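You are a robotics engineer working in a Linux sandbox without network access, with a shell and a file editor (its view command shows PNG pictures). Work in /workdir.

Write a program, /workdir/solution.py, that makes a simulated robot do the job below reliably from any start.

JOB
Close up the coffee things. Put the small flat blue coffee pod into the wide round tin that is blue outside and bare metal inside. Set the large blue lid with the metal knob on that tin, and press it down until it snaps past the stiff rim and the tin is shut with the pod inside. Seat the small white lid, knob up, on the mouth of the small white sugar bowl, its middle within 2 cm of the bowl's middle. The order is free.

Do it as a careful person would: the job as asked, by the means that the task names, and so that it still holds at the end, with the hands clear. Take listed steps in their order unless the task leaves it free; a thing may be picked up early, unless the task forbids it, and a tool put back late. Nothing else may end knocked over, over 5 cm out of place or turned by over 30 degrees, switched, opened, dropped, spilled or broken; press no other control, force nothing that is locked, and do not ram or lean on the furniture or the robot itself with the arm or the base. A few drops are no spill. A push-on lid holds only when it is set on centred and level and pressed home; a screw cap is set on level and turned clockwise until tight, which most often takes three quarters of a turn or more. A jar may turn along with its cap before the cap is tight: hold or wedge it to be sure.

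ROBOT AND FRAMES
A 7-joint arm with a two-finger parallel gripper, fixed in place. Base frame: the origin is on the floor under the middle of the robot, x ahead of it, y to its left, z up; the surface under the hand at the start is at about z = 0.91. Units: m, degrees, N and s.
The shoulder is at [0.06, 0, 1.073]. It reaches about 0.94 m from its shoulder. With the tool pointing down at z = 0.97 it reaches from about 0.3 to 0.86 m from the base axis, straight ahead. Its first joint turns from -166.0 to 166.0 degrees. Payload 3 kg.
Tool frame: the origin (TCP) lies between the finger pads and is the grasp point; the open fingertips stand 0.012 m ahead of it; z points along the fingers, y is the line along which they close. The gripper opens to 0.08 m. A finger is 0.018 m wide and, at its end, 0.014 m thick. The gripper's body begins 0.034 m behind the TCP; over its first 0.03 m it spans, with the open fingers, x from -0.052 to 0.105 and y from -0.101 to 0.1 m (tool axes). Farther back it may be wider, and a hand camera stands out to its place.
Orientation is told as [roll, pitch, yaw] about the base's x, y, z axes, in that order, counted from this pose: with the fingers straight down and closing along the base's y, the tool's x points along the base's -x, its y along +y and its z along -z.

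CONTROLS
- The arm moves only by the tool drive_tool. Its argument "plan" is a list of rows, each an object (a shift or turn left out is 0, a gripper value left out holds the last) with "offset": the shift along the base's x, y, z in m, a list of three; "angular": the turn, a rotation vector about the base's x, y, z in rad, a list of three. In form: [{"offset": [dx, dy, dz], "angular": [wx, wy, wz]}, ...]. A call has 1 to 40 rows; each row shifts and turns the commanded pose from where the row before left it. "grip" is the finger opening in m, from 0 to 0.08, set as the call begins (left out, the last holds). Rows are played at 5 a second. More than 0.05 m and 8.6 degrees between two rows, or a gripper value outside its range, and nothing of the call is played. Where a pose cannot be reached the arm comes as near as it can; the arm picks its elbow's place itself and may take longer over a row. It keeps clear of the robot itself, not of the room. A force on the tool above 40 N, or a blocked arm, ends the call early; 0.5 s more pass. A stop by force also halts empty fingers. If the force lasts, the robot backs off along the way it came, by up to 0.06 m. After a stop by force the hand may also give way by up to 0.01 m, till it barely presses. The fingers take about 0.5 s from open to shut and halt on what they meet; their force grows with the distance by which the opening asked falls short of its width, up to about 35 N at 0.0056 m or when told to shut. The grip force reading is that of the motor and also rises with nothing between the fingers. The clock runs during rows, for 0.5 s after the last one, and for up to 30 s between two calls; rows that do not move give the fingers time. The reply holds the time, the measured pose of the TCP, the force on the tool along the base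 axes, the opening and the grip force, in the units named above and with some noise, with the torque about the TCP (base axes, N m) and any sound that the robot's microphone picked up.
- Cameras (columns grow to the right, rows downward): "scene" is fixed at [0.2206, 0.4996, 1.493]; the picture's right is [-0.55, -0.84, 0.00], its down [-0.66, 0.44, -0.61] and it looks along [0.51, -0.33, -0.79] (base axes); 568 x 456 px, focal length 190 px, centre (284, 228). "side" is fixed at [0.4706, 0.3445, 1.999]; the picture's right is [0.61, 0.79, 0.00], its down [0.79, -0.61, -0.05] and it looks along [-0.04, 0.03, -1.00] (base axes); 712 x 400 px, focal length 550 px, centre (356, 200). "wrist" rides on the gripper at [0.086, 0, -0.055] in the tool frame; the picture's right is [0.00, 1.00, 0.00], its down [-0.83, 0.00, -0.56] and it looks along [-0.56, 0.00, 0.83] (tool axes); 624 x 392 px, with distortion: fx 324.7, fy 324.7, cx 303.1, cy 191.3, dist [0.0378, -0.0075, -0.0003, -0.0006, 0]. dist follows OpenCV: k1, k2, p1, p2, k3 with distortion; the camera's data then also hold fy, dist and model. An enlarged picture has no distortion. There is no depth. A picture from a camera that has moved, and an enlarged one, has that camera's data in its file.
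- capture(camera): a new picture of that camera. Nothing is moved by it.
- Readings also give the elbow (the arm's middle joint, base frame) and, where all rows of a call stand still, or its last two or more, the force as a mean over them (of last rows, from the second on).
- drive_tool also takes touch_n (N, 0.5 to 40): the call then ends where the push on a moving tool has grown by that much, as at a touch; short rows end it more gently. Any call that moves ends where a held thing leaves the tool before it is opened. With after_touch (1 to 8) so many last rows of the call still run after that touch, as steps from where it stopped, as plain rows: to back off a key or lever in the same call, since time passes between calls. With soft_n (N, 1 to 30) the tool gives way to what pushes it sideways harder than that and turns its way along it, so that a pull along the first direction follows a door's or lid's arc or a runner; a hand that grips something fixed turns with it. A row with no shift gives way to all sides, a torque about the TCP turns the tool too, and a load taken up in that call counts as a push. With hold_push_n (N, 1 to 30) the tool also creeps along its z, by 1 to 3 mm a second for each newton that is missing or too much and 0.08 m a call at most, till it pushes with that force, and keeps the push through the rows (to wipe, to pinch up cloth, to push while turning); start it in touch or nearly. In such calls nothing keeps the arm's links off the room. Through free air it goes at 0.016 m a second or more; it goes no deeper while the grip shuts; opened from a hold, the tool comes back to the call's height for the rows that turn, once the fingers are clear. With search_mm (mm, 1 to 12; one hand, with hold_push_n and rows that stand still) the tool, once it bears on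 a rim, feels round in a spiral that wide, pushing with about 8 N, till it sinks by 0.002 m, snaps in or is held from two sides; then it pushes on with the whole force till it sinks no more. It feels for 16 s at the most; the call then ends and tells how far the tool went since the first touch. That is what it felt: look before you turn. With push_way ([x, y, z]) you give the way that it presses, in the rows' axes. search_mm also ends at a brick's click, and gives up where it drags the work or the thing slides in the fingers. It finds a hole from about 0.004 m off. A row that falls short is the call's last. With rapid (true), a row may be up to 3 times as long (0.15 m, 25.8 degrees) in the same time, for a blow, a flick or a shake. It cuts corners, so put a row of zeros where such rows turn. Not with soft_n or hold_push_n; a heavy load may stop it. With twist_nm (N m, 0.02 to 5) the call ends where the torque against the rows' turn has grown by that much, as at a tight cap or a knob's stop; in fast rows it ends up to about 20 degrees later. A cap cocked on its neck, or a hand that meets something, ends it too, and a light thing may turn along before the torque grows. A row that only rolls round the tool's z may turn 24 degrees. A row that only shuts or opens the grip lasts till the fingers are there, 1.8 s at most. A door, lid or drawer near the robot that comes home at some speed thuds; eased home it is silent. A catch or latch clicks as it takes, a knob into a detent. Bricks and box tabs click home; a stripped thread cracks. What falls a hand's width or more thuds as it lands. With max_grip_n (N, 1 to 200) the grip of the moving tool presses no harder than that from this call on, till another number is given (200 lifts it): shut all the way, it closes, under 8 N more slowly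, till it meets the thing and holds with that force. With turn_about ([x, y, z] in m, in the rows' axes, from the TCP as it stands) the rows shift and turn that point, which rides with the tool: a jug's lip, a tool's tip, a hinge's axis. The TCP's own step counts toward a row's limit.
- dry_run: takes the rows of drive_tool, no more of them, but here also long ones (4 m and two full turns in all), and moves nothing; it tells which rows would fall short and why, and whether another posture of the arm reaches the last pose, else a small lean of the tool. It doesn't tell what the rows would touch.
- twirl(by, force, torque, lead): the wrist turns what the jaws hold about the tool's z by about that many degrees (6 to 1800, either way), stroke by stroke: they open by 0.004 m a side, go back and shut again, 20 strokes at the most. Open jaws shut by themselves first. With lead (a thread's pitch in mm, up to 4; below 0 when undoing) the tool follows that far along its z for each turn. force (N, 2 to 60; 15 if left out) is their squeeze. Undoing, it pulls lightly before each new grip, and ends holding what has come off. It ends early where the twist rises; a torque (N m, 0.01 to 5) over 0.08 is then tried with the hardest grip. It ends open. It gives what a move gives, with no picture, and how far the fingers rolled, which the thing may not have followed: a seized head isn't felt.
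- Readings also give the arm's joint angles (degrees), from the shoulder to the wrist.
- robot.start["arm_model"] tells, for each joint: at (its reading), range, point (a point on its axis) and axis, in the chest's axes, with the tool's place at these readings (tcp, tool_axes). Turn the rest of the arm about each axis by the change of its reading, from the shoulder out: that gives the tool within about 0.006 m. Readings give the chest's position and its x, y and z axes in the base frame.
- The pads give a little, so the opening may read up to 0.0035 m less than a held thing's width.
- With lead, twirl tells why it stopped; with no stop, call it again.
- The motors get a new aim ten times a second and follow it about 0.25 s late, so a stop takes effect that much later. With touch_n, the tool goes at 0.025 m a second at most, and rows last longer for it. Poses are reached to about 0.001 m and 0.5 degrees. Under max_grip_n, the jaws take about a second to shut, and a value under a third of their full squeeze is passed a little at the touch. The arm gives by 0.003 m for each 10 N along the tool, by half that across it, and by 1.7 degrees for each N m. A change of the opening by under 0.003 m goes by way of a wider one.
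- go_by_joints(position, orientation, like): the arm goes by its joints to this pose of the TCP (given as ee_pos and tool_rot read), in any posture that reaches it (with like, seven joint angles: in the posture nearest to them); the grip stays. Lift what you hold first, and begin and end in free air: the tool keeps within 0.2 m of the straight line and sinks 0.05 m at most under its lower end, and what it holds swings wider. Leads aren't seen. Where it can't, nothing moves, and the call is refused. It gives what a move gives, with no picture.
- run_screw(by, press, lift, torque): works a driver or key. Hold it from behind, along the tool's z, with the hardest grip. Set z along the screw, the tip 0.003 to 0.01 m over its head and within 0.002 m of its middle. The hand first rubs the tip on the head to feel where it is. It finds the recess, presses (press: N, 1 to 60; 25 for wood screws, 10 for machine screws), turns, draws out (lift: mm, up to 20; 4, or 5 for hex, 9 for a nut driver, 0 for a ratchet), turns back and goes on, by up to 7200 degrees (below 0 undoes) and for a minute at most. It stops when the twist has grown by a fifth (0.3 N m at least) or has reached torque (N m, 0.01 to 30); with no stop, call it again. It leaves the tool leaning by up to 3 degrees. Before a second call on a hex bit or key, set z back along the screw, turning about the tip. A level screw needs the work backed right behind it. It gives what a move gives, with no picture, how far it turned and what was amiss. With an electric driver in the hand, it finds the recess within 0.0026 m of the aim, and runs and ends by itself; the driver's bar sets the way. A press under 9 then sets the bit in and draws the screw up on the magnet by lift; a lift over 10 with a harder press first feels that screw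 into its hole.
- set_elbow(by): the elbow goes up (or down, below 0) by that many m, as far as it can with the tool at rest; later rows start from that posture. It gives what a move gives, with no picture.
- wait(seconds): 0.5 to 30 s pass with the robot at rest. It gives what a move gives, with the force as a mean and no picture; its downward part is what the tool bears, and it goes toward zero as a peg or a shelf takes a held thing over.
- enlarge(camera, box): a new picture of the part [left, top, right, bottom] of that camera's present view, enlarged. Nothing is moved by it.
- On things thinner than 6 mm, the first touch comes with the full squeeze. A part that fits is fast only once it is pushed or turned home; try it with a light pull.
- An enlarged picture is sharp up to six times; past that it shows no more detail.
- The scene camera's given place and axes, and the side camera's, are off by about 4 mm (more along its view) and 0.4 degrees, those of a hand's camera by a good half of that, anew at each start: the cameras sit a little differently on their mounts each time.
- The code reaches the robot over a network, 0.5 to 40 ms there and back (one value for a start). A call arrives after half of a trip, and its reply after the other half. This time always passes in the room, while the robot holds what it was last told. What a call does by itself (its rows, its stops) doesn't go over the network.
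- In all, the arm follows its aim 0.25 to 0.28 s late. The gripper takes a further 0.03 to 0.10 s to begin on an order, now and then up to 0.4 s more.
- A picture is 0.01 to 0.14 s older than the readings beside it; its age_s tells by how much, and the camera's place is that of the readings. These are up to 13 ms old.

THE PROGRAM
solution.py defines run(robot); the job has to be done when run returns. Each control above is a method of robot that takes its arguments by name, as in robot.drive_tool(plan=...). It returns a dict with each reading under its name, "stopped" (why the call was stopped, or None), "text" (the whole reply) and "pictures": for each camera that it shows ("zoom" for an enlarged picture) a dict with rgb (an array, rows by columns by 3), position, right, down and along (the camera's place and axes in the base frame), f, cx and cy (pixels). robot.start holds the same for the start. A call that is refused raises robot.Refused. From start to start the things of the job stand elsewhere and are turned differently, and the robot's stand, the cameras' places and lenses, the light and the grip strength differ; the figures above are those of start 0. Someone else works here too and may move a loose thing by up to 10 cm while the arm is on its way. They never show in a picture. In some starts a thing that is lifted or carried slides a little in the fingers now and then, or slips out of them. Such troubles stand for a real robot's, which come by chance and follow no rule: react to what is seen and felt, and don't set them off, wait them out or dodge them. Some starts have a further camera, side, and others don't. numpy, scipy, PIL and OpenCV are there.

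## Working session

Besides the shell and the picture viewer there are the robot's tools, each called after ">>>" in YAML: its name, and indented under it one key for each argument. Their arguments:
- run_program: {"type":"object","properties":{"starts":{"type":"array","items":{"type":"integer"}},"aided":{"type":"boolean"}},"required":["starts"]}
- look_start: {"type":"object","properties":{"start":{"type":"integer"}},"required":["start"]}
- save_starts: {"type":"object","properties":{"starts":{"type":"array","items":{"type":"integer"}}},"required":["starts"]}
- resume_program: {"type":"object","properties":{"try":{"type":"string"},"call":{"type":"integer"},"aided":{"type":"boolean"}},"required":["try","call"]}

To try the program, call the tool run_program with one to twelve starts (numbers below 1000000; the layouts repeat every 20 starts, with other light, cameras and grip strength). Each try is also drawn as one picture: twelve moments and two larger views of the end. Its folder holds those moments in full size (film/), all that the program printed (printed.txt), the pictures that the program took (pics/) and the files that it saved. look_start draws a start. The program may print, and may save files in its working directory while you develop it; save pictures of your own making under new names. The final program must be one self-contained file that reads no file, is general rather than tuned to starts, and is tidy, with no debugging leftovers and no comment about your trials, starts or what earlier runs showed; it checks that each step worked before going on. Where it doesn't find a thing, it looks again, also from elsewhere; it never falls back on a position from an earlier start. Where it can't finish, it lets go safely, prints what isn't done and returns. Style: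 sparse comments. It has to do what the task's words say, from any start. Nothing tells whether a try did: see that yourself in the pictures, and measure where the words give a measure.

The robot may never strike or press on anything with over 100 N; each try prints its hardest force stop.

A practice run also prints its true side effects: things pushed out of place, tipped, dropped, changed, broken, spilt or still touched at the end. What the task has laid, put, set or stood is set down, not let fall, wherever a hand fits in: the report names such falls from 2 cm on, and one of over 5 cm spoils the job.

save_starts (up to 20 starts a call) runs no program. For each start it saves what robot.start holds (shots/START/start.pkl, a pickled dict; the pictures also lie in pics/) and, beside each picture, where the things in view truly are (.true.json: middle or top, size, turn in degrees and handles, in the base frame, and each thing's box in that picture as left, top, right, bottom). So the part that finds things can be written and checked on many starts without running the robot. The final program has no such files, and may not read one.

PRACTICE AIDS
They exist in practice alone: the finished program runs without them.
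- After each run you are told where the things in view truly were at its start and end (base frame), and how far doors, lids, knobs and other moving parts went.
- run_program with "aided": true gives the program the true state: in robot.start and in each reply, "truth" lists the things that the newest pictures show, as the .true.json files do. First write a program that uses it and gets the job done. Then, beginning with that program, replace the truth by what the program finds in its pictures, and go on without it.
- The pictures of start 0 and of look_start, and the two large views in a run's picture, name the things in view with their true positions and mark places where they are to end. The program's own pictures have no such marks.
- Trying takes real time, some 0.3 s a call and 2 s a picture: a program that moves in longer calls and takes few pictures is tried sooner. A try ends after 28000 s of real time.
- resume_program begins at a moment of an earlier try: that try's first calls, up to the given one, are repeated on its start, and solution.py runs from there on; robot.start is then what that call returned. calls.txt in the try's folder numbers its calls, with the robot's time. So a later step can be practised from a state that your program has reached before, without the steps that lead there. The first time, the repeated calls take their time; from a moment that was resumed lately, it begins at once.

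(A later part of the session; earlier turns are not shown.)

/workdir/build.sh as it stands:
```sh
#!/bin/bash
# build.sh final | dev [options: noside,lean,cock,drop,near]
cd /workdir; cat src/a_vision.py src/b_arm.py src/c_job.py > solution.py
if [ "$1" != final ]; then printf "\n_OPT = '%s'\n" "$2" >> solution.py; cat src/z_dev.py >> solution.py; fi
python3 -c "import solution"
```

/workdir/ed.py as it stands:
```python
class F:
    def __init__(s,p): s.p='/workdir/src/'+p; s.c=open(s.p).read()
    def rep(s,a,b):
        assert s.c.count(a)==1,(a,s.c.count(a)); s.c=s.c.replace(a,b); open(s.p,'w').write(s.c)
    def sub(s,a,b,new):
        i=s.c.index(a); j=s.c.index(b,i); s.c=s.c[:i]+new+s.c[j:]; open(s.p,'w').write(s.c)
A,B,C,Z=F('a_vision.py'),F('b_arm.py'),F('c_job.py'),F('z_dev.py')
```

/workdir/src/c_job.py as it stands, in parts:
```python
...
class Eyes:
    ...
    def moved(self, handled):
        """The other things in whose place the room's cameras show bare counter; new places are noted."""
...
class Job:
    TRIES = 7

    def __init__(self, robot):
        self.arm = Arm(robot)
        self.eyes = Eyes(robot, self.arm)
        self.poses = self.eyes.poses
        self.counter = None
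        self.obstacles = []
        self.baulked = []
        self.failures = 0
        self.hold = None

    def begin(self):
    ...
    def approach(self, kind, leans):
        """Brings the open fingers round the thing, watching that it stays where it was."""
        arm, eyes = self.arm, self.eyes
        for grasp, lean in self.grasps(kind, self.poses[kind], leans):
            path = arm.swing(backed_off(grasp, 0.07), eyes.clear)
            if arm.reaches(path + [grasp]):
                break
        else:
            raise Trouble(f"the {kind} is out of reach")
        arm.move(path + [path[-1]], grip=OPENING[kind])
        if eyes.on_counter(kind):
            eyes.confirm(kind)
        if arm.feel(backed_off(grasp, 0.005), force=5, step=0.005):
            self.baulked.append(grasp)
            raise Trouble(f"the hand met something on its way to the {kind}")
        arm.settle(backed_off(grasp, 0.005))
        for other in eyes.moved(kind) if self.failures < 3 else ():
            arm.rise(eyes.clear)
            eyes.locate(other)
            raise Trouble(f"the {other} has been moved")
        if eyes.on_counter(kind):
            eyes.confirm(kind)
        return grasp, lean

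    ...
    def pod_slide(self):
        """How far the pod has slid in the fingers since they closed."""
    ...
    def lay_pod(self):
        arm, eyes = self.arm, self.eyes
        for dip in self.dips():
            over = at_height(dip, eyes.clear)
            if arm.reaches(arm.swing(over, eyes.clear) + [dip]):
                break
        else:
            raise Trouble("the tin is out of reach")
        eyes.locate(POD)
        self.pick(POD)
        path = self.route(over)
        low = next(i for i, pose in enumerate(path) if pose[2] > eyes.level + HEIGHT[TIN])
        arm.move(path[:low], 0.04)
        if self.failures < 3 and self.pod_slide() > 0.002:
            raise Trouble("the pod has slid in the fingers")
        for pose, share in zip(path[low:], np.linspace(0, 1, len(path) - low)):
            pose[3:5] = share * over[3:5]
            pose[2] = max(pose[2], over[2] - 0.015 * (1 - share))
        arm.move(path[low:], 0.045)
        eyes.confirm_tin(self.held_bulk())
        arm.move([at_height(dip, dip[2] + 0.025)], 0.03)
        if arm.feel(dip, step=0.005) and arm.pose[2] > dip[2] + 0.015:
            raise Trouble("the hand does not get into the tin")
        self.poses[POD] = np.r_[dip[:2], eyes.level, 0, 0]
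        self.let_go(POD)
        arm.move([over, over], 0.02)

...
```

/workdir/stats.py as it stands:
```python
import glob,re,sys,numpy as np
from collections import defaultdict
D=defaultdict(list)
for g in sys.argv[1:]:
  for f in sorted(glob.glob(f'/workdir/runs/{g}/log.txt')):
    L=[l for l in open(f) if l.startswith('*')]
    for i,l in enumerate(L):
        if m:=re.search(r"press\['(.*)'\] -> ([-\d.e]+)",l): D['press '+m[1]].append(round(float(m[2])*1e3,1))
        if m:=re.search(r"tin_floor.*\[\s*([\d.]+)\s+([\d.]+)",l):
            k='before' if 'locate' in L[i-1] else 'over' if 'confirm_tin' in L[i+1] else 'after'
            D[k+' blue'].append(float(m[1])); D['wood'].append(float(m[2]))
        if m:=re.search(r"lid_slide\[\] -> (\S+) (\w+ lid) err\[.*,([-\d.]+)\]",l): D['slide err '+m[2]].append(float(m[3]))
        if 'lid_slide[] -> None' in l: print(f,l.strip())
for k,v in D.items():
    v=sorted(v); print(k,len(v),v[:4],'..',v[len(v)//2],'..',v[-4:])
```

```bash
cd /workdir && ls runs | tail -8; python3 stats.py '018*' | head -30; grep -n '^\*' runs/018_start38/log.txt | cut -c1-220 | head -80
```

```text
017_start30
017_start31
017_start32
017_start33
018_start32
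018_start36
018_start37
018_start38
over blue 4 [0.0, 0.0, 0.0, 0.0] .. 0.0 .. [0.0, 0.0, 0.0, 0.0]
wood 8 [0.0, 0.0, 0.0, 0.0] .. 0.0 .. [0.0, 0.0, 0.0, 0.0]
after blue 4 [6.71, 7.65, 9.47, 12.36] .. 9.47 .. [6.71, 7.65, 9.47, 12.36]
slide err blue lid 17 [-5.3, -1.9, -1.6, -0.6] .. 0.1 .. [0.7, 0.8, 1.4, 1.5]
press blue lid 10 [-0.2, 0.5, 1.0, 3.5] .. 7.4 .. [7.8, 9.0, 10.1, 10.5]
slide err white lid 20 [-3.2, -2.9, -2.6, -1.9] .. -0.7 .. [0.8, 0.8, 1.2, 1.4]
press white lid 8 [-0.5, 0.1, 0.3, 1.5] .. 5.8 .. [5.8, 6.0, 6.1, 7.3]
3:* t3.9 locate['tin'] -> [0.3927,0.6225,0.91,0.0,0.0] err[0.7,1.5,0.5] tilt 0.0/0
6:* t6.4 locate['blue lid'] -> [0.5984,0.4357,0.91,0.0,0.0] err[0.4,0.7,0.0] tilt 0.0/0
9:* t9.2 locate['pod'] -> [0.2316,0.5321,0.91,0.0,0.0] err[0.6,1.1,0.0] tilt 0.0/0
12:* t12.3 locate['bowl'] -> [0.3866,0.169,0.91,0.0,0.0] err[0.6,1.0,0.5] tilt 0.0/0
15:* t13.9 locate['white lid'] -> [0.478,0.2718,0.91,0.0,0.0] err[1.0,0.8,0.0] tilt 0.0/0
24:* t28.3 calibrate[] -> True [0.8,0.5,-0.4,-3.6,-3.9,0.0] 0.9102
27:* t33.4 locate['tin'] -> [0.3913,0.6212,0.9102,0.0,0.0] err[-0.7,0.2,0.7] tilt 0.0/0
30:* t35.4 locate['pod'] -> [0.2306,0.5313,0.9102,0.0,0.0] err[-0.4,0.3,0.2] tilt 0.0/0
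33:* t37.4 confirm['pod'] -> None 
40:* t42.9 confirm['pod'] -> None 
47:* t49.2 pick['pod'] -> None 
50:* t49.9 pod_slide[] -> 0.0 true 0.0002
53:* t52.1 tin_floor[] -> . [0. 0.]
54:* t52.1 confirm_tin[] -> None 
58:* t56.2 let_go['pod'] -> None [([0.352,0.649,0.919],0),([0.392,0.621,0.952],0)]
61:* t58.1 tin_floor[] -> . [9.47 0.  ]
62:* t58.1 stow_pod[] -> None 
65:* t60.1 locate['tin'] -> [0.3911,0.6209,0.9102,0.0,0.0] err[-0.9,-0.1,0.7] tilt 0.0/0
68:* t62.4 locate['blue lid'] -> [0.5968,0.4352,0.9102,0.0,0.0] err[-1.2,0.2,0.2] tilt 0.0/0
71:* t63.8 confirm['blue lid'] -> None 
75:* t66.9 confirm['blue lid'] -> None 
80:* t70.1 lid_slide[] -> -0.0012 blue lid err[-0.2,0.3,1.4] tilt 0.5/0
82:* t71.0 pick['blue lid'] -> None 
84:* MISHAP blue lid [0.0016, -0.0053, 0.0]
89:* t80.2 let_go['blue lid'] -> None [([0.392,0.617,1.006],5),([0.392,0.621,0.952],0)]
93:* t84.1 press['blue lid'] -> 0.0101 
97:* t88.9 press['blue lid'] -> 0.0074 
98:* t88.9 shut_tin[] TROUBLE the blue lid has not snapped shut
100:* t89.6 recover[] -> None 
108:* t97.5 lid_slide[] -> -0.0023 blue lid err[-0.7,-1.2,0.5] tilt 0.2/0
110:* t98.6 pick['blue lid'] TROUBLE the blue lid lay badly and is put down for a better grip
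111:* t98.6 shut_tin[] TROUBLE the blue lid lay badly and is put down for a better grip
116:* t110.5 let_go['blue lid'] -> None [([0.526,0.442,0.927],0),([0.392,0.622,0.952],0)]
117:* t110.5 put_down[] -> None 
119:* t111.8 recover[] -> None 
122:* t113.0 perched['blue lid'] -> False [0.5256,0.4407,0.9102,0.0,0.0]err[-0.4,-1.3,0.2] tilt 0.0/0
125:* t115.0 locate['tin'] -> [0.3906,0.6219,0.9102,0.0,0.0] err[-1.4,-0.1,0.7] tilt 0.0/0
128:* t117.0 locate['blue lid'] -> [0.5254,0.4421,0.9102,0.0,0.0] err[-0.6,0.1,0.2] tilt 0.0/0
131:* t118.3 confirm['blue lid'] -> None 
136:* t122.4 confirm['blue lid'] -> None 
141:* t125.6 lid_slide[] -> -0.0003 blue lid err[0.2,0.3,0.5] tilt 0.1/0
143:* t126.9 pick['blue lid'] TROUBLE it slipped out of the fingers
144:* t126.9 shut_tin[] TROUBLE it slipped out of the fingers
147:* t128.8 recover[] -> None 
150:* t129.9 perched['blue lid'] -> False [0.525,0.4423,0.9102,0.0,0.0]err[0.0,1.3,0.2] tilt 0.0/0
153:* t131.8 locate['tin'] -> [0.3908,0.622,0.9102,0.0,0.0] err[-1.2,0.0,0.7] tilt 0.0/0
156:* t133.9 locate['blue lid'] -> [0.5248,0.4419,0.9102,0.0,0.0] err[-0.2,0.9,0.2] tilt 0.0/0
159:* t135.3 confirm['blue lid'] -> None 
163:* t139.4 confirm['blue lid'] -> None 
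167:* t141.8 lid_slide[] -> -0.0005 blue lid err[-0.2,-0.0,0.7] tilt 0.2/0
169:* t142.8 pick['blue lid'] -> None 
172:* t146.0 lid_slide[] -> 0.0001 blue lid err[0.1,0.5,-0.1] tilt 0.6/1
176:* t150.4 lid_slide[] -> -0.0002 blue lid err[-0.2,-0.4,0.6] tilt 0.2/0
177:* t150.4 lower_lid[] -> None 
180:* t153.1 let_go['blue lid'] -> None [([0.391,0.622,0.998],0),([0.391,0.622,0.952],0)]
184:* t158.4 press['blue lid'] -> 0.001 
187:* t160.2 check_lid['blue lid'] -> None [([0.391,0.622,0.998],0),([0.391,0.622,0.952],0)]
188:* t160.2 shut_tin[] -> None 
191:* t163.4 locate['bowl'] -> [0.3854,0.1685,0.9102,0.0,0.0] err[-0.6,0.5,0.7] tilt 0.0/0
194:* t164.9 locate['white lid'] -> [0.4767,0.2711,0.9102,0.0,0.0] err[-0.3,0.1,0.2] tilt 0.0/0
197:* t168.3 confirm['white lid'] -> None 
202:* t172.3 confirm['white lid'] -> None 
206:* t174.8 lid_slide[] -> -0.0006 white lid err[0.2,0.2,0.8] tilt 0.3/0
208:* t175.9 pick['white lid'] -> None 
211:* t178.5 confirm['bowl'] -> None 
212:* MISHAP white lid [-0.0014, -0.0047, 0.0]
218:* t183.7 let_go['white lid'] -> None [([0.385,0.166,0.991],9),([0.386,0.168,0.942],0)]
222:* t187.0 press['white lid'] -> 0.0058 
223:* t187.0 cover_bowl[] TROUBLE the white lid stands proud of its seat
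225:* t187.9 recover[] -> None 
234:* t197.4 lid_slide[] -> -0.006 white lid err[-0.4,-0.2,-0.9] tilt 0.5/2
236:* t198.6 pick['white lid'] TROUBLE the white lid lay badly and is put down for a better grip
237:* t198.6 cover_bowl[] TROUBLE the white lid lay badly and is put down for a better grip
242:* t208.8 let_go['white lid'] -> None [([0.475,0.243,0.928],0),([0.386,0.171,0.942],0)]
243:* t208.8 put_down[] -> None 
245:* t210.1 recover[] -> None 
248:* t211.2 perched['white lid'] -> False [0.4745,0.2431,0.9102,0.0,0.0]err[-0.5,0.1,0.2] tilt 0.0/0
251:* t212.8 locate['bowl'] -> [0.3849,0.1716,0.9102,0.0,0.0] err[-1.1,0.6,0.7] tilt 0.0/0
254:* t214.4 locate['white lid'] -> [0.475,0.244,0.9102,0.0,0.0] err[0.0,1.0,0.2] tilt 0.0/0
257:* t215.7 confirm['white lid'] -> None 
```

```bash
cd /workdir && sed -n 136,150p runs/018_start38/log.txt | cut -c1-330; cat runs/018_start38/printed.txt
```

```text
* t122.4 confirm['blue lid'] -> None 
  120 drive n3 {'touch_n': 3.0} t123.5 [0.5262,0.4422,0.9421] [-0.1,0.0,40.6] F0.2 g0.0408 J[44,24,0,105,0,51,3] 
  121 drive n1  t124.3 [0.5253,0.4423,0.9421] [-0.1,0.0,40.5] F-0.8 g0.0408 J[44,24,0,105,0,51,3] 
  122 drive n3 {'grip': 0.0} t125.6 [0.5252,0.4423,0.9421] [-0.1,0.0,40.5] F0.29 g0.0199 J[44,24,0,105,0,51,3] 
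  123 capture 
* t125.6 lid_slide[] -> -0.0003 blue lid err[0.2,0.3,0.5] tilt 0.1/0
  124 drive n3  t126.9 [0.525,0.4423,0.9627] [-0.1,0.0,40.5] F-0.2 g0.0003 J[44,22,0,104,0,53,3] 
* t126.9 pick['blue lid'] TROUBLE it slipped out of the fingers
* t126.9 shut_tin[] TROUBLE it slipped out of the fingers
  125 drive n3  t127.8 [0.525,0.4425,0.9897] [-0.1,-0.2,40.5] F3.4 g0.0003 J[44,21,0,103,0,56,3] {'stopped in row 3': 'the held thing left the tool; the commanded pose is now the measured one'}
  126 drive n2  t128.8 [0.5251,0.4424,1.0432] [-0.1,-0.1,40.5] F-0.1 g0.0003 J[43,18,0,99,0,63,3] 
* t128.8 recover[] -> None 
  128 drive n3 {'grip': 0.08} t129.9 [0.5374,0.452,1.1265] [0.0,14.8,40.2] F-0.1 g0.08 J[42,32,1,63,0,100,3] 
  129 capture 
* t129.9 perched['blue lid'] -> False [0.525,0.4423,0.9102,0.0,0.0]err[0.0,1.3,0.2] tilt 0.0/0
Setback: the blue lid has not snapped shut
Setback: the blue lid lay badly and is put down for a better grip
Setback: it slipped out of the fingers
Freeing the hand: stopped in row 3: the held thing left the tool; the commanded pose is now the measured one
Setback: the white lid stands proud of its seat
Setback: the white lid lay badly and is put down for a better grip
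```

```bash
cd /workdir && ./build.sh dev drop
```

```text
(no output)
```

>>> run_program:
  starts: [40,41,42,43]
  aided: true

```text
start 40: the program ran to its end; ended at 316 s after 316 calls; force stops 0; side effects: none; picture: runs/019_start40/film.png
truly, at the start (base frame, m): decaf pod middle [0.338, 0.314, 0.915], turned 38.0 degrees; biscuit tin middle [0.416, 0.594, 0.952], turned 74.0 degrees; sugar bowl lid middle [0.479, 0.3, 0.928], turned -130.0 degrees; sugar bowl middle [0.378, 0.2, 0.942], turned 160.0 degrees
truly, at the end (base frame, m): decaf pod middle [0.377, 0.626, 0.919], turned 109.0 degrees; biscuit tin middle [0.416, 0.597, 0.952], turned 74.0 degrees; sugar bowl lid middle [0.377, 0.201, 0.986], turned -137.0 degrees; sugar bowl middle [0.378, 0.2, 0.942], turned 160.0 degrees; lid middle [0.416, 0.597, 0.997], turned -104.0 degrees; sponge middle [0.778, 0.226, 0.926]
truly, parts that move: tap lever turns from 0 (shut) to 40 (open) degrees: -0 at the start, -0 to -0 on the way, -0 at the end
Setback: dev mishap
Setback: the blue lid lay badly and is put down for a better grip
Setback: dev mishap
Setback: the white lid lay badly and is put down for a better grip
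Setback: the white lid stands proud of its seat
Setback: the white lid lay badly and is put down for a better grip

start 41: the program ran to its end; ended at 347 s after 363 calls; force stops 0; side effects: none; picture: runs/019_start41/film.png
truly, at the start (base frame, m): decaf pod middle [0.255, 0.347, 0.915], turned 109.0 degrees; biscuit tin middle [0.461, 0.535, 0.952], turned -149.0 degrees; sugar bowl lid middle [0.452, 0.094, 0.928], turned 31.0 degrees; sugar bowl middle [0.375, 0.228, 0.942], turned 13.0 degrees
truly, at the end (base frame, m): decaf pod middle [0.426, 0.568, 0.919], turned 54.0 degrees; biscuit tin middle [0.461, 0.535, 0.952], turned -149.0 degrees; sugar bowl lid middle [0.376, 0.228, 0.986], turned 47.0 degrees; sugar bowl middle [0.375, 0.228, 0.942], turned 13.0 degrees; lid middle [0.546, 0.323, 0.927], turned -132.0 degrees; sponge middle [0.813, 0.191, 0.926]
truly, parts that move: tap lever turns from 0 (shut) to 40 (open) degrees: -0 at the start, -0 to -0 on the way, -0 at the end
Setback: it slipped out of the fingers
Freeing the hand: stopped in row 3: the held thing left the tool; the commanded pose is now the measured one
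Setback: it slipped out of the fingers
Setback: it slipped out of the fingers
Setback: the blue lid lay badly and is put down for a better grip
Setback: it slipped out of the fingers
Freeing the hand: stopped in row 1: the held thing left the tool; the commanded pose is now the measured one
Setback: dev mishap
Setback: the blue lid lay badly and is put down for a better grip
Setback: the white lid is not where it should be
Setback: dev mishap
Setback: the white lid lay badly and is put down for a better grip
NOT done: tin shut

start 42: the program ran to its end; ended at 261 s after 246 calls; force stops 0; side effects: none; picture: runs/019_start42/film.png
truly, at the start (base frame, m): decaf pod middle [0.278, 0.269, 0.915], turned 10.0 degrees; biscuit tin middle [0.329, 0.608, 0.952], turned -42.0 degrees; sugar bowl lid middle [0.488, 0.165, 0.928], turned 107.0 degrees; sugar bowl middle [0.308, 0.373, 0.942], turned -141.0 degrees; lid middle [0.573, 0.333, 0.927], turned -135.0 degrees
truly, at the end (base frame, m): decaf pod middle [0.284, 0.634, 0.919], turned -24.0 degrees; biscuit tin middle [0.328, 0.608, 0.952], turned -42.0 degrees; sugar bowl lid middle [0.308, 0.373, 0.986], turned -110.0 degrees; sugar bowl middle [0.308, 0.373, 0.942], turned -141.0 degrees; lid middle [0.328, 0.608, 0.999], turned -97.0 degrees
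truly, parts that move: tap spout turns from 0 (shut) to 60 (open) degrees: 0 at the start, 0 to 0 on the way, 0 at the end; sink unit cupboard door turns from 0 (shut) to 94 (open) degrees: 0 at the start, 0 to 0 on the way, 0 at the end; tap lever turns from 0 (shut) to 40 (open) degrees: -0 at the start, -0 to -0 on the way, -0 at the end
Setback: dev mishap
Setback: the blue lid lay badly and is put down for a better grip
Setback: dev mishap
Setback: the white lid lay badly and is put down for a better grip

start 43: the program ran to its end; ended at 268 s after 255 calls; force stops 0; side effects: none; picture: runs/019_start43/film.png
truly, at the start (base frame, m): decaf pod middle [0.375, 0.706, 0.915], turned 136.0 degrees; biscuit tin middle [0.45, 0.561, 0.952], turned -130.0 degrees; sugar bowl lid middle [0.467, 0.149, 0.928], turned 98.0 degrees; sugar bowl middle [0.506, 0.332, 0.942], turned 162.0 degrees
truly, at the end (base frame, m): decaf pod middle [0.414, 0.592, 0.919], turned -166.0 degrees; biscuit tin middle [0.45, 0.561, 0.952], turned -130.0 degrees; sugar bowl lid middle [0.505, 0.332, 0.986], turned 125.0 degrees; sugar bowl middle [0.504, 0.332, 0.942], turned 162.0 degrees; lid middle [0.45, 0.561, 0.998], turned -108.0 degrees; sponge middle [0.778, 0.226, 0.926]
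truly, parts that move: tap spout turns from 0 (shut) to 60 (open) degrees: 0 at the start, 0 to 0 on the way, 0 at the end; tap lever turns from 0 (shut) to 40 (open) degrees: -0 at the start, -0 to -0 on the way, -0 at the end
Setback: dev mishap
Setback: the blue lid lay badly and is put down for a better grip
Setback: dev mishap
Setback: the white lid lay badly and is put down for a better grip
```

```bash
cd /workdir && grep -n '^\*' runs/019_start41/log.txt | grep -v "confirm\[" | cut -c1-170 | sed -n 12,90p
```

```text
55:* t54.4 confirm_tin[] -> None 
59:* t58.5 let_go['pod'] -> None [([0.427,0.568,0.919],0),([0.461,0.535,0.952],0)]
62:* t60.5 tin_floor[] -> . [9.68 0.  ]
63:* t60.5 stow_pod[] -> None 
66:* t62.4 locate['tin'] -> [0.4614,0.5337,0.9097,0.0,0.0] err[0.4,-1.3,0.2] tilt 0.0/0
69:* t64.8 locate['blue lid'] -> [0.5891,0.2768,0.9097,0.0,0.0] err[1.1,-0.2,-0.3] tilt 0.0/0
82:* t72.7 lid_slide[] -> 0.0 blue lid err[0.1,-0.2,-0.4] tilt 0.2/0
84:* t73.7 pick['blue lid'] TROUBLE it slipped out of the fingers
85:* t73.7 shut_tin[] TROUBLE it slipped out of the fingers
88:* t75.6 recover[] -> None 
91:* t76.7 perched['blue lid'] -> False [0.589,0.277,0.9097,0.0,0.0]err[1.0,2.0,-0.3] tilt 0.0/0
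94:* t79.1 locate['tin'] -> [0.4614,0.5339,0.9097,0.0,0.0] err[0.4,-1.1,0.2] tilt 0.0/0
97:* t81.5 locate['blue lid'] -> [0.589,0.2749,0.9097,0.0,0.0] err[1.0,-0.1,-0.3] tilt 0.0/0
111:* t90.0 lid_slide[] -> 0.0004 blue lid err[0.6,0.4,-0.7] tilt 0.4/0
113:* t91.1 pick['blue lid'] -> None 
115:* t93.6 shut_tin[] TROUBLE it slipped out of the fingers
116:* t93.6 recover[] -> None 
119:* t94.7 perched['blue lid'] -> False [0.5298,0.3923,0.9097,0.0,0.0]err[-35.2,73.3,-0.3] tilt 0.0/0
122:* t96.4 locate['tin'] -> [0.4616,0.534,0.9097,0.0,0.0] err[0.6,-1.0,0.2] tilt 0.0/0
127:* t99.1 locate['blue lid'] -> [0.5658,0.3187,0.9097,0.0,0.0] err[0.8,-0.3,-0.3] tilt 0.0/0
142:* t108.3 lid_slide[] -> 0.0012 blue lid err[0.8,0.8,-1.5] tilt 0.2/0
144:* t109.3 pick['blue lid'] -> None 
146:* t112.0 shut_tin[] TROUBLE it slipped out of the fingers
147:* t112.0 recover[] -> None 
158:* t127.0 perched['blue lid'] -> True [0.5319,0.3888,0.9551,0.4176,0.2083]err[1.3,-0.1,-0.8] tilt 26.7/27
165:* t140.6 lid_slide[] -> 0.0006 blue lid err[0.4,1.0,-0.5] tilt 27.1/27
167:* t141.8 pick['blue lid'] TROUBLE the blue lid lay badly and is put down for a better grip
168:* t141.8 shut_tin[] TROUBLE the blue lid lay badly and is put down for a better grip
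175:* t148.2 let_go['blue lid'] -> None [([0.543,0.321,0.927],0),([0.461,0.535,0.952],0)]
176:* t148.2 put_down[] -> None 
178:* t149.6 recover[] -> None 
181:* t151.1 perched['blue lid'] -> False [0.5422,0.3215,0.9097,0.0,0.0]err[-0.8,0.5,-0.3] tilt 0.0/0
184:* t153.1 locate['tin'] -> [0.4617,0.5341,0.9097,0.0,0.0] err[0.7,-0.9,0.2] tilt 0.0/0
187:* t155.0 locate['blue lid'] -> [0.5435,0.32,0.9097,0.0,0.0] err[0.5,-1.0,-0.3] tilt 0.0/0
199:* t163.7 lid_slide[] -> 0.001 blue lid err[0.5,0.1,-1.4] tilt 0.5/0
201:* t165.8 pick['blue lid'] TROUBLE it slipped out of the fingers
202:* t165.8 shut_tin[] TROUBLE it slipped out of the fingers
205:* t167.6 recover[] -> None 
208:* t168.9 perched['blue lid'] -> False [0.5432,0.3196,0.9097,0.0,0.0]err[1.2,-0.4,-0.3] tilt 0.0/0
211:* t171.6 locate['tin'] -> [0.4614,0.5338,0.9097,0.0,0.0] err[0.4,-1.2,0.2] tilt 0.0/0
214:* t173.6 locate['blue lid'] -> [0.5425,0.3199,0.9097,0.0,0.0] err[0.5,-0.1,-0.3] tilt 0.0/0
226:* t182.2 lid_slide[] -> -0.0003 blue lid err[0.6,-0.1,-0.0] tilt 0.4/0
228:* t183.3 pick['blue lid'] -> None 
230:* MISHAP blue lid [0.029, -0.0766, 0.0]
235:* t191.3 shut_tin[] TROUBLE dev mishap
237:* t192.1 recover[] -> None 
248:* t207.8 perched['blue lid'] -> True [0.5072,0.408,0.9584,0.4775,0.1692]err[1.0,-0.8,-0.7] tilt 29.0/29
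255:* t220.8 lid_slide[] -> 0.0005 blue lid err[0.0,0.3,-1.2] tilt 29.4/29
257:* t221.7 pick['blue lid'] TROUBLE the blue lid lay badly and is put down for a better grip
258:* t221.7 shut_tin[] TROUBLE the blue lid lay badly and is put down for a better grip
265:* t231.0 let_go['blue lid'] -> None [([0.546,0.323,0.927],0),([0.461,0.535,0.952],0)]
266:* t231.0 put_down[] -> None 
268:* t232.4 recover[] -> None 
271:* t234.9 locate['bowl'] -> [0.3754,0.2272,0.9097,0.0,0.0] err[0.4,-0.8,0.2] tilt 0.0/0
274:* t236.6 locate['white lid'] -> [0.4524,0.0936,0.9097,0.0,0.0] err[0.4,-0.4,-0.3] tilt 0.0/0
285:* t243.5 pick['white lid'] TROUBLE the white lid is not where it should be
286:* t243.5 cover_bowl[] TROUBLE the white lid is not where it should be
288:* t244.9 recover[] -> None 
291:* t246.8 perched['white lid'] -> False [0.4524,0.0936,0.9097,0.0,0.0]err[-81.6,-44.4,-0.3] tilt 0.0/0
294:* t248.4 locate['bowl'] -> [0.3755,0.2271,0.9097,0.0,0.0] err[0.5,-0.9,0.2] tilt 0.0/0
299:* t251.6 locate['white lid'] -> [0.5343,0.1372,0.9097,0.0,0.0] err[0.3,-0.8,-0.3] tilt 0.0/0
312:* t259.5 lid_slide[] -> -0.0005 white lid err[0.2,0.6,0.2] tilt 0.1/0
314:* t260.7 pick['white lid'] -> None 
318:* MISHAP white lid [0.007, -0.0039, 0.0]
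323:* t267.3 cover_bowl[] TROUBLE dev mishap
325:* t268.0 recover[] -> None 
338:* t286.6 perched['white lid'] -> True [0.3775,0.222,0.9725,-0.1617,-0.0524]err[0.5,-0.1,-0.7] tilt 9.7/10
348:* t298.5 lid_slide[] -> 0.0019 white lid err[0.3,-0.6,-2.6] tilt 9.5/10
350:* t299.5 pick['white lid'] TROUBLE the white lid lay badly and is put down for a better grip
351:* t299.5 cover_bowl[] TROUBLE the white lid lay badly and is put down for a better grip
357:* t309.5 let_go['white lid'] -> None [([0.33,0.336,0.928],0),([0.375,0.228,0.942],0)]
358:* t309.5 put_down[] -> None 
360:* t310.9 recover[] -> None 
363:* t314.0 perched['white lid'] -> False [0.3291,0.336,0.9097,0.0,0.0]err[-0.9,-0.0,-0.3] tilt 0.0/0
366:* t315.6 locate['bowl'] -> [0.3758,0.2273,0.9097,0.0,0.0] err[0.8,-0.7,0.2] tilt 0.0/0
369:* t317.1 locate['white lid'] -> [0.3304,0.3353,0.9097,0.0,0.0] err[0.4,-0.7,-0.3] tilt 0.0/0
385:* t330.8 lid_slide[] -> -0.0002 white lid err[1.0,-0.3,-0.1] tilt 0.1/1
387:* t332.0 pick['white lid'] -> None 
392:* t334.1 lid_slide[] -> 0.0009 white lid err[0.1,-0.5,-1.7] tilt 0.1/1
```

```bash
cd /workdir && python3 - <<'E'
from ed import *
C.rep("    TRIES = 7\n","    TRIES = 15\n    ALARMS = 4  # so many times at most is a step begun anew for a mere warning sign of one kind\n")
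C.rep("        self.failures = 0\n        self.hold = None\n","        self.failures = self.moves_seen = self.slides_seen = 0\n        self.hold = None\n")
C.rep("""        for other in eyes.moved(kind) if self.failures < 3 else ():
            arm.rise""","""        for other in eyes.moved(kind) if self.moves_seen < self.ALARMS else ():
            self.moves_seen += 1
            arm.rise""")
C.rep("""        if self.failures < 3 and self.pod_slide() > 0.002:
""","""        if self.slides_seen < self.ALARMS and self.pod_slide() > 0.002:
            self.slides_seen += 1
""")
E
./build.sh dev near
```

```text
(no output)
```

>>> run_program:
  starts: [44,45,46,47,48,49]
  aided: true

```text
start 44: the program ran to its end; ended at 328 s after 351 calls; force stops 0; side effects: none; picture: runs/020_start44/film.png
truly, at the start (base frame, m): decaf pod middle [0.192, 0.328, 0.915], turned 46.0 degrees; biscuit tin middle [0.332, 0.577, 0.952], turned 131.0 degrees; sugar bowl lid middle [0.514, 0.162, 0.928], turned -65.0 degrees; sugar bowl middle [0.356, 0.331, 0.942], turned -18.0 degrees; lid middle [0.608, 0.368, 0.927], turned -135.0 degrees
truly, at the end (base frame, m): decaf pod middle [0.297, 0.602, 0.919], turned 86.0 degrees; biscuit tin middle [0.334, 0.579, 0.952], turned 131.0 degrees; sugar bowl lid middle [0.357, 0.332, 0.986], turned -102.0 degrees; sugar bowl middle [0.356, 0.331, 0.942], turned -18.0 degrees; lid middle [0.334, 0.579, 0.997], turned -107.0 degrees
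truly, parts that move: spray bottle trigger turns from 0 (shut) to 20 (open) degrees: -0 at the start, -0 to -0 on the way, -0 at the end; sink unit cupboard door turns from 0 (shut) to 94 (open) degrees: 0 at the start, 0 to 0 on the way, 0 at the end; tap lever turns from 0 (shut) to 40 (open) degrees: -0 at the start, -0 to -0 on the way, -0 at the end; tap spout turns from 0 (shut) to 60 (open) degrees: 0 at the start, 0 to 0 on the way, 0 at the end
Setback: the pod is not where it should be
Setback: the pod lay badly and is put down for a better grip
Setback: dev mishap
Setback: the pod is not where it should be
Setback: the pod lay badly and is put down for a better grip
Setback: it slipped out of the fingers
Setback: dev mishap

start 45: the program ran to its end; ended at 329 s after 355 calls; force stops 0; side effects: none; picture: runs/020_start45/film.png
truly, at the start (base frame, m): decaf pod middle [0.493, 0.274, 0.915], turned -127.0 degrees; biscuit tin middle [0.76, 0.195, 0.952], turned 86.0 degrees; sugar bowl lid middle [0.586, -0.125, 0.928], turned 1.0 degrees; sugar bowl middle [0.558, 0.158, 0.942], turned 118.0 degrees
truly, at the end (base frame, m): decaf pod middle [0.75, 0.241, 0.919], turned -17.0 degrees; biscuit tin middle [0.759, 0.194, 0.952], turned 86.0 degrees; sugar bowl lid middle [0.556, 0.159, 0.986], turned 31.0 degrees; sugar bowl middle [0.556, 0.158, 0.942], turned 118.0 degrees; lid middle [0.759, 0.194, 0.997], turned -164.0 degrees
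truly, parts that move: tap lever turns from 0 (shut) to 40 (open) degrees: -0 at the start, -0 to -0 on the way, -0 at the end; tap spout turns from 0 (shut) to 60 (open) degrees: 0 at the start, 0 to 0 on the way, 0 at the end
Setback: dev mishap
Setback: the hand met something on its way to the pod
Setback: the pod lay badly and is put down for a better grip
Setback: it slipped out of the fingers
Setback: it slipped out of the fingers
Setback: it slipped out of the fingers
Setback: it slipped out of the fingers
Freeing the hand: stopped in row 1: the held thing left the tool; the commanded pose is now the measured one

start 46: the program ran to its end; ended at 249 s after 259 calls; force stops 0; side effects: none; picture: runs/020_start46/film.png
truly, at the start (base frame, m): decaf pod middle [0.215, 0.392, 0.915], turned -26.0 degrees; biscuit tin middle [0.414, 0.644, 0.952], turned -32.0 degrees; sugar bowl lid middle [0.467, 0.185, 0.928], turned -34.0 degrees; sugar bowl middle [0.339, 0.286, 0.942], turned -43.0 degrees
truly, at the end (base frame, m): decaf pod middle [0.465, 0.709, 0.919], turned 55.0 degrees; biscuit tin middle [0.488, 0.668, 0.952], turned -35.0 degrees; sugar bowl lid middle [0.338, 0.285, 0.986], turned 165.0 degrees; sugar bowl middle [0.339, 0.286, 0.942], turned -43.0 degrees; lid middle [0.488, 0.668, 0.998], turned -118.0 degrees
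truly, parts that move: tap spout turns from 0 (shut) to 60 (open) degrees: 0 at the start, 0 to 0 on the way, 0 at the end; tap lever turns from 0 (shut) to 40 (open) degrees: -0 at the start, -0 to -0 on the way, -0 at the end
Setback: dev mishap
Setback: the tin has been moved
Setback: dev mishap

start 47: the program ran to its end; ended at 375 s after 402 calls; force stops 0; side effects: none; picture: runs/020_start47/film.png
truly, at the start (base frame, m): decaf pod middle [0.19, 0.421, 0.915], turned 109.0 degrees; biscuit tin middle [0.344, 0.551, 0.952], turned 47.0 degrees; sugar bowl lid middle [0.561, 0.144, 0.928], turned 153.0 degrees; sugar bowl middle [0.326, 0.299, 0.942], turned 63.0 degrees
truly, at the end (base frame, m): decaf pod middle [0.306, 0.579, 0.919], turned 112.0 degrees; biscuit tin middle [0.344, 0.552, 0.952], turned 48.0 degrees; sugar bowl lid middle [0.324, 0.3, 0.986], turned 119.0 degrees; sugar bowl middle [0.325, 0.3, 0.942], turned 64.0 degrees; lid middle [0.344, 0.553, 0.997], turned -105.0 degrees
truly, parts that move: tap spout turns from 0 (shut) to 60 (open) degrees: 0 at the start, 0 to 0 on the way, 0 at the end; tap lever turns from 0 (shut) to 40 (open) degrees: -0 at the start, -0 to -0 on the way, -0 at the end
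Setback: the pod is not where it should be
Setback: the pod lay badly and is put down for a better grip
Setback: dev mishap
Setback: the pod lay badly and is put down for a better grip
Setback: dev mishap
Setback: the white lid lay badly and is put down for a better grip
Setback: the white lid stands proud of its seat
Setback: the white lid lay badly and is put down for a better grip

start 48: the program ran to its end; ended at 255 s after 260 calls; force stops 0; side effects: none; picture: runs/020_start48/film.png
truly, at the start (base frame, m): decaf pod middle [0.246, 0.392, 0.915], turned 134.0 degrees; biscuit tin middle [0.358, 0.602, 0.952], turned -71.0 degrees; sugar bowl lid middle [0.436, 0.198, 0.928], turned 37.0 degrees; sugar bowl middle [0.282, 0.288, 0.942], turned -1.0 degrees; lid middle [0.557, 0.317, 0.927], turned -135.0 degrees; sponge middle [0.778, 0.226, 0.926]
truly, at the end (base frame, m): decaf pod middle [0.317, 0.628, 0.919], turned 61.0 degrees; biscuit tin middle [0.358, 0.603, 0.952], turned -71.0 degrees; sugar bowl lid middle [0.282, 0.287, 0.986], turned -31.0 degrees; sugar bowl middle [0.282, 0.288, 0.942], turned -1.0 degrees; lid middle [0.358, 0.603, 0.998], turned -105.0 degrees
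truly, parts that move: tap lever turns from 0 (shut) to 40 (open) degrees: -0 at the start, -0 to -0 on the way, -0 at the end; tap spout turns from 0 (shut) to 60 (open) degrees: 0 at the start, 0 to 0 on the way, 0 at the end
Setback: the pod is not where it should be
Setback: dev mishap
Setback: the white lid lay badly and is put down for a better grip

start 49: the program ran to its end; ended at 312 s after 322 calls; force stops 0; side effects: none; picture: runs/020_start49/film.png
truly, at the start (base frame, m): decaf pod middle [0.286, 0.33, 0.915], turned 134.0 degrees; biscuit tin middle [0.336, 0.524, 0.952], turned -119.0 degrees; sugar bowl lid middle [0.389, 0.151, 0.928], turned 4.0 degrees; sugar bowl middle [0.141, 0.381, 0.942], turned -126.0 degrees
truly, at the end (base frame, m): decaf pod middle [0.297, 0.551, 0.919], turned -55.0 degrees; biscuit tin middle [0.336, 0.526, 0.952], turned -119.0 degrees; sugar bowl lid middle [0.139, 0.381, 0.986], turned -37.0 degrees; sugar bowl middle [0.141, 0.381, 0.942], turned -126.0 degrees; lid middle [0.336, 0.526, 0.999], turned -110.0 degrees
truly, parts that move: spray bottle trigger turns from 0 (shut) to 20 (open) degrees: -0 at the start, -0 to -0 on the way, -0 at the end; tap lever turns from 0 (shut) to 40 (open) degrees: -0 at the start, -0 to -0 on the way, -0 at the end; tap spout turns from 0 (shut) to 60 (open) degrees: 0 at the start, 0 to 0 on the way, 0 at the end
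Setback: dev mishap
Setback: the pod is not where it should be
Setback: the pod lay badly and is put down for a better grip
Setback: dev mishap
Setback: the white lid lay badly and is put down for a better grip
```

```bash
cd /workdir && for s in 44 47 48 49; do echo == $s; grep -E "^\*.*(pod)" runs/020_start$s/log.txt | grep -E "locate|TROUBLE|MISHAP|let_go" | grep -v stow_pod | cut -c1-150; done; echo == 45; grep -n -B6 "met something" runs/020_start45/log.txt | head -9 | cut -c1-260; echo == 47; grep -n -B22 "stands proud" runs/020_start47/log.txt | cut -c1-200
```

```text
== 44
* t9.6 locate['pod'] -> [0.1926,0.3263,0.91,0.0,0.0] err[0.6,-1.7,0.0] tilt 0.0/0
* t38.0 locate['pod'] -> [0.1926,0.3272,0.9101,0.0,0.0] err[0.6,-0.8,0.1] tilt 0.0/0
* t44.8 confirm['pod'] TROUBLE the pod is not where it should be
* t44.8 pick['pod'] TROUBLE the pod is not where it should be
* t52.7 locate['pod'] -> [0.2854,0.2901,0.9101,0.0,0.0] err[0.4,-0.9,0.1] tilt 0.0/0
* t64.5 pick['pod'] TROUBLE the pod lay badly and is put down for a better grip
* t69.5 let_go['pod'] -> None [([0.235,0.315,0.915],0),([0.332,0.577,0.952],0)]
* t78.4 locate['pod'] -> [0.2356,0.3139,0.9101,0.0,0.0] err[0.6,-1.1,0.1] tilt 0.0/0
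* MISHAP pod gap 0.020
* t95.9 let_go['pod'] -> None [([0.234,0.315,0.915],0),([0.332,0.577,0.952],0)]
* t100.0 locate['pod'] -> [0.2343,0.3136,0.9101,0.0,0.0] err[0.3,-1.4,0.1] tilt 0.0/0
* t124.0 let_go['pod'] -> None [([0.282,0.445,0.915],0),([0.332,0.577,0.952],0)]
* t133.7 locate['pod'] -> [0.2819,0.4437,0.9101,0.0,0.0] err[-0.1,-1.3,0.1] tilt 0.0/0
* t140.0 confirm['pod'] TROUBLE the pod is not where it should be
* t140.0 pick['pod'] TROUBLE the pod is not where it should be
* t146.0 locate['pod'] -> [0.2815,0.4439,0.9101,0.0,0.0] err[-0.5,-1.1,0.1] tilt 0.0/0
* t158.4 pick['pod'] TROUBLE the pod lay badly and is put down for a better grip
* t167.2 let_go['pod'] -> None [([0.266,0.422,0.915],0),([0.332,0.577,0.952],0)]
* t173.7 locate['pod'] -> [0.2658,0.4215,0.9101,0.0,0.0] err[-0.2,-0.5,0.1] tilt 0.0/0
* t195.9 let_go['pod'] -> None [([0.295,0.6,0.919],0),([0.332,0.577,0.952],0)]
== 47
* t9.8 locate['pod'] -> [0.1881,0.4223,0.91,0.0,0.0] err[-1.9,1.3,0.0] tilt 0.0/0
* t39.1 locate['pod'] -> [0.1892,0.4202,0.9102,0.0,0.0] err[-0.8,-0.8,0.2] tilt 0.0/0
* t40.7 confirm['pod'] TROUBLE the pod is not where it should be
* t40.7 pick['pod'] TROUBLE the pod is not where it should be
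* t47.0 locate['pod'] -> [0.2044,0.4836,0.9102,0.0,0.0] err[-0.6,-0.4,0.2] tilt 0.0/0
* t61.2 pick['pod'] TROUBLE the pod lay badly and is put down for a better grip
* t66.2 let_go['pod'] -> None [([0.202,0.437,0.915],0),([0.344,0.551,0.952],0)]
* t72.3 locate['pod'] -> [0.2009,0.4367,0.9102,0.0,0.0] err[-1.1,-0.3,0.2] tilt 0.0/0
* MISHAP pod gap 0.028
* t90.2 let_go['pod'] -> None [([0.201,0.438,0.915],0),([0.344,0.551,0.952],0)]
* t92.9 locate['pod'] -> [0.2001,0.437,0.9102,0.0,0.0] err[-0.9,-1.0,0.2] tilt 0.0/0
* t114.3 let_go['pod'] -> None [([0.229,0.461,0.915],0),([0.344,0.551,0.952],0)]
* t123.4 locate['pod'] -> [0.2281,0.4604,0.9102,0.0,0.0] err[-0.9,-0.6,0.2] tilt 0.0/0
* t136.1 pick['pod'] TROUBLE the pod lay badly and is put down for a better grip
* t141.5 let_go['pod'] -> None [([0.212,0.442,0.915],0),([0.344,0.551,0.952],0)]
* t147.2 locate['pod'] -> [0.2114,0.4417,0.9102,0.0,0.0] err[-0.6,-0.3,0.2] tilt 0.0/0
* t167.5 let_go['pod'] -> None [([0.306,0.578,0.919],0),([0.344,0.551,0.952],0)]
== 48
* t8.4 locate['pod'] -> [0.244,0.3907,0.91,0.0,0.0] err[-2.0,-1.3,0.0] tilt 0.0/0
* t33.8 locate['pod'] -> [0.2468,0.3913,0.9099,0.0,0.0] err[0.8,-0.7,-0.1] tilt 0.0/0
* MISHAP pod gap 0.028
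* t54.9 let_go['pod'] -> None [([0.246,0.407,0.915],0),([0.358,0.602,0.952],0)]
* t60.2 locate['pod'] -> [0.247,0.4072,0.9099,0.0,0.0] err[1.0,0.2,-0.1] tilt 0.0/0
* t66.6 confirm['pod'] TROUBLE the pod is not where it should be
* t66.6 pick['pod'] TROUBLE the pod is not where it should be
* t73.6 locate['pod'] -> [0.3465,0.4115,0.9099,0.0,0.0] err[0.5,-0.5,-0.1] tilt 0.0/0
* t95.5 let_go['pod'] -> None [([0.317,0.628,0.919],0),([0.358,0.602,0.952],0)]
== 49
* t8.4 locate['pod'] -> [0.2898,0.3302,0.91,0.0,0.0] err[3.8,0.2,0.0] tilt 0.0/0
* t34.7 locate['pod'] -> [0.2864,0.33,0.9102,0.0,0.0] err[0.4,-0.0,0.2] tilt 0.0/0
* MISHAP pod gap 0.011
* t53.2 let_go['pod'] -> None [([0.287,0.33,0.915],0),([0.336,0.524,0.952],0)]
* t57.9 locate['pod'] -> [0.2869,0.3298,0.9102,0.0,0.0] err[-0.1,-0.2,0.2] tilt 0.0/0
* t87.5 let_go['pod'] -> None [([0.306,0.401,0.915],0),([0.337,0.526,0.952],0)]
* t97.7 locate['pod'] -> [0.3062,0.4001,0.9102,0.0,0.0] err[0.2,-0.9,0.2] tilt 0.0/0
* t107.1 confirm['pod'] TROUBLE the pod is not where it should be
* t107.1 pick['pod'] TROUBLE the pod is not where it should be
* t113.9 locate['pod'] -> [0.2334,0.421,0.9102,0.0,0.0] err[0.4,-0.0,0.2] tilt 0.0/0
* t125.3 pick['pod'] TROUBLE the pod lay badly and is put down for a better grip
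* t132.6 let_go['pod'] -> None [([0.261,0.372,0.915],0),([0.337,0.526,0.952],0)]
* t138.8 locate['pod'] -> [0.2606,0.3719,0.9102,0.0,0.0] err[-0.4,-0.1,0.2] tilt 0.0/0
* t160.0 let_go['pod'] -> None [([0.298,0.551,0.919],0),([0.336,0.526,0.952],0)]
== 45
94-  90 capture 
95-* t98.5 locate['pod'] -> [0.6315,0.2362,0.91,0.0,0.0] err[0.5,0.2,0.0] tilt 0.0/0
96-  92 drive n30 {'grip': 0.062} t105.1 [0.5924,0.2262,0.9836] [0.5,35.1,-169.6] F0.1 g0.062 J[22,5,-4,137,-54,5,-120] 
97-  93 capture 
98-* t105.1 confirm['pod'] -> None 
99-  94 drive n14 {'touch_n': 5} t107.5 [0.6106,0.2318,0.9553] [0.1,35.2,-169.3] F-0.1 g0.062 J[23,12,-7,132,-61,3,-113] {'stopped in row 9': "the force on the tool changed by as much as was asked; the commanded pose now lies on the row's line,as far a"}
100:* t107.5 pick['pod'] TROUBLE the hand met something on its way to the pod
101:* t107.5 stow_pod[] TROUBLE the hand met something on its way to the pod
== 47
381-  327 capture 
382-* t302.8 lid_slide[] -> 0.0022 white lid err[-0.3,-1.0,-1.7] tilt 0.3/0
383-  328 drive n2  t303.8 [0.3263,0.2986,1.0366] [-0.4,0.0,92.6] F-0.1 g0.019 J[24,-26,23,148,12,56,-54] 
384-  329 capture 
385-* t303.8 lid_slide[] -> 0.0026 white lid err[0.4,-0.4,-2.5] tilt 0.4/0
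386-  330 drive n4 {'touch_n': 4} t305.2 [0.3236,0.3022,1.018] [0.1,-0.1,92.6] F-0.3 g0.019 J[25,-24,24,150,12,53,-53] 
387-  331 drive n1  t305.9 [0.3241,0.3006,1.0189] [0.1,-0.1,92.6] F-1.1 g0.019 J[25,-24,24,150,12,53,-53] 
388-  332 drive n1  t306.7 [0.3245,0.3021,1.0183] [0.1,-0.1,92.6] F-0.7 g0.019 J[24,-24,24,149,12,53,-53] 
389-  333 drive n1  t307.4 [0.3256,0.3015,1.0179] [0.1,-0.1,92.6] F-1.9 g0.019 J[24,-23,24,149,12,53,-53] 
390-  334 drive n1  t308.2 [0.3252,0.3006,1.0191] [0.1,-0.1,92.6] F-1.0 g0.019 J[24,-24,24,150,12,53,-53] 
391-  335 drive n1  t308.9 [0.324,0.3012,1.0188] [0.1,-0.1,92.6] F-1.1 g0.019 J[25,-24,24,150,12,53,-53] 
392-  336 drive n1  t309.7 [0.3243,0.3011,1.0174] [0.1,-0.1,92.6] F-0.3 g0.019 J[25,-24,24,150,12,53,-53] 
393-  337 drive n16 {'touch_n': 4} t311.7 [0.3244,0.3011,1.0067] [0.1,-0.2,92.6] F-0.6 g0.019 J[24,-22,24,150,12,51,-53] {'stopped in row 7': "the force on the tool changed by as much as was asked; th
394-  338 capture 
395-* t311.7 lid_slide[] -> 0.0021 white lid err[0.4,-0.8,-1.9] tilt 0.2/0
396-* t311.7 lower_lid[] -> None 
397-  339 drive n3 {'grip': 0.04} t313.1 [0.3245,0.3011,1.0067] [0.1,-0.2,92.6] F0.05 g0.0397 J[24,-22,24,150,12,51,-53] 
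398-* t313.1 let_go['white lid'] -> None [([0.325,0.3,0.991],7),([0.326,0.299,0.942],0)]
399-  340 drive n1  t313.8 [0.3245,0.301,1.01] [0.1,-0.2,92.6] F-0.9 g0.0397 J[25,-23,24,150,12,51,-53] 
400-  341 drive n12 {'touch_n': 3} t315.6 [0.3247,0.3013,1.0016] [0.1,-0.2,92.6] F0.8 g0.0397 J[24,-22,24,151,12,50,-53] {'stopped in row 6': "the force on the tool changed by as much as was asked; th
401-  342 drive n1  t316.4 [0.3243,0.3004,1.009] [0.1,-0.1,92.6] F-0.4 g0.0397 J[25,-23,24,150,12,51,-53] 
402-* t316.4 press['white lid'] -> 0.0056 
403:* t316.4 cover_bowl[] TROUBLE the white lid stands proud of its seat
```

```bash
cd /workdir && ./build.sh dev lean,noside
```

```text
(no output)
```

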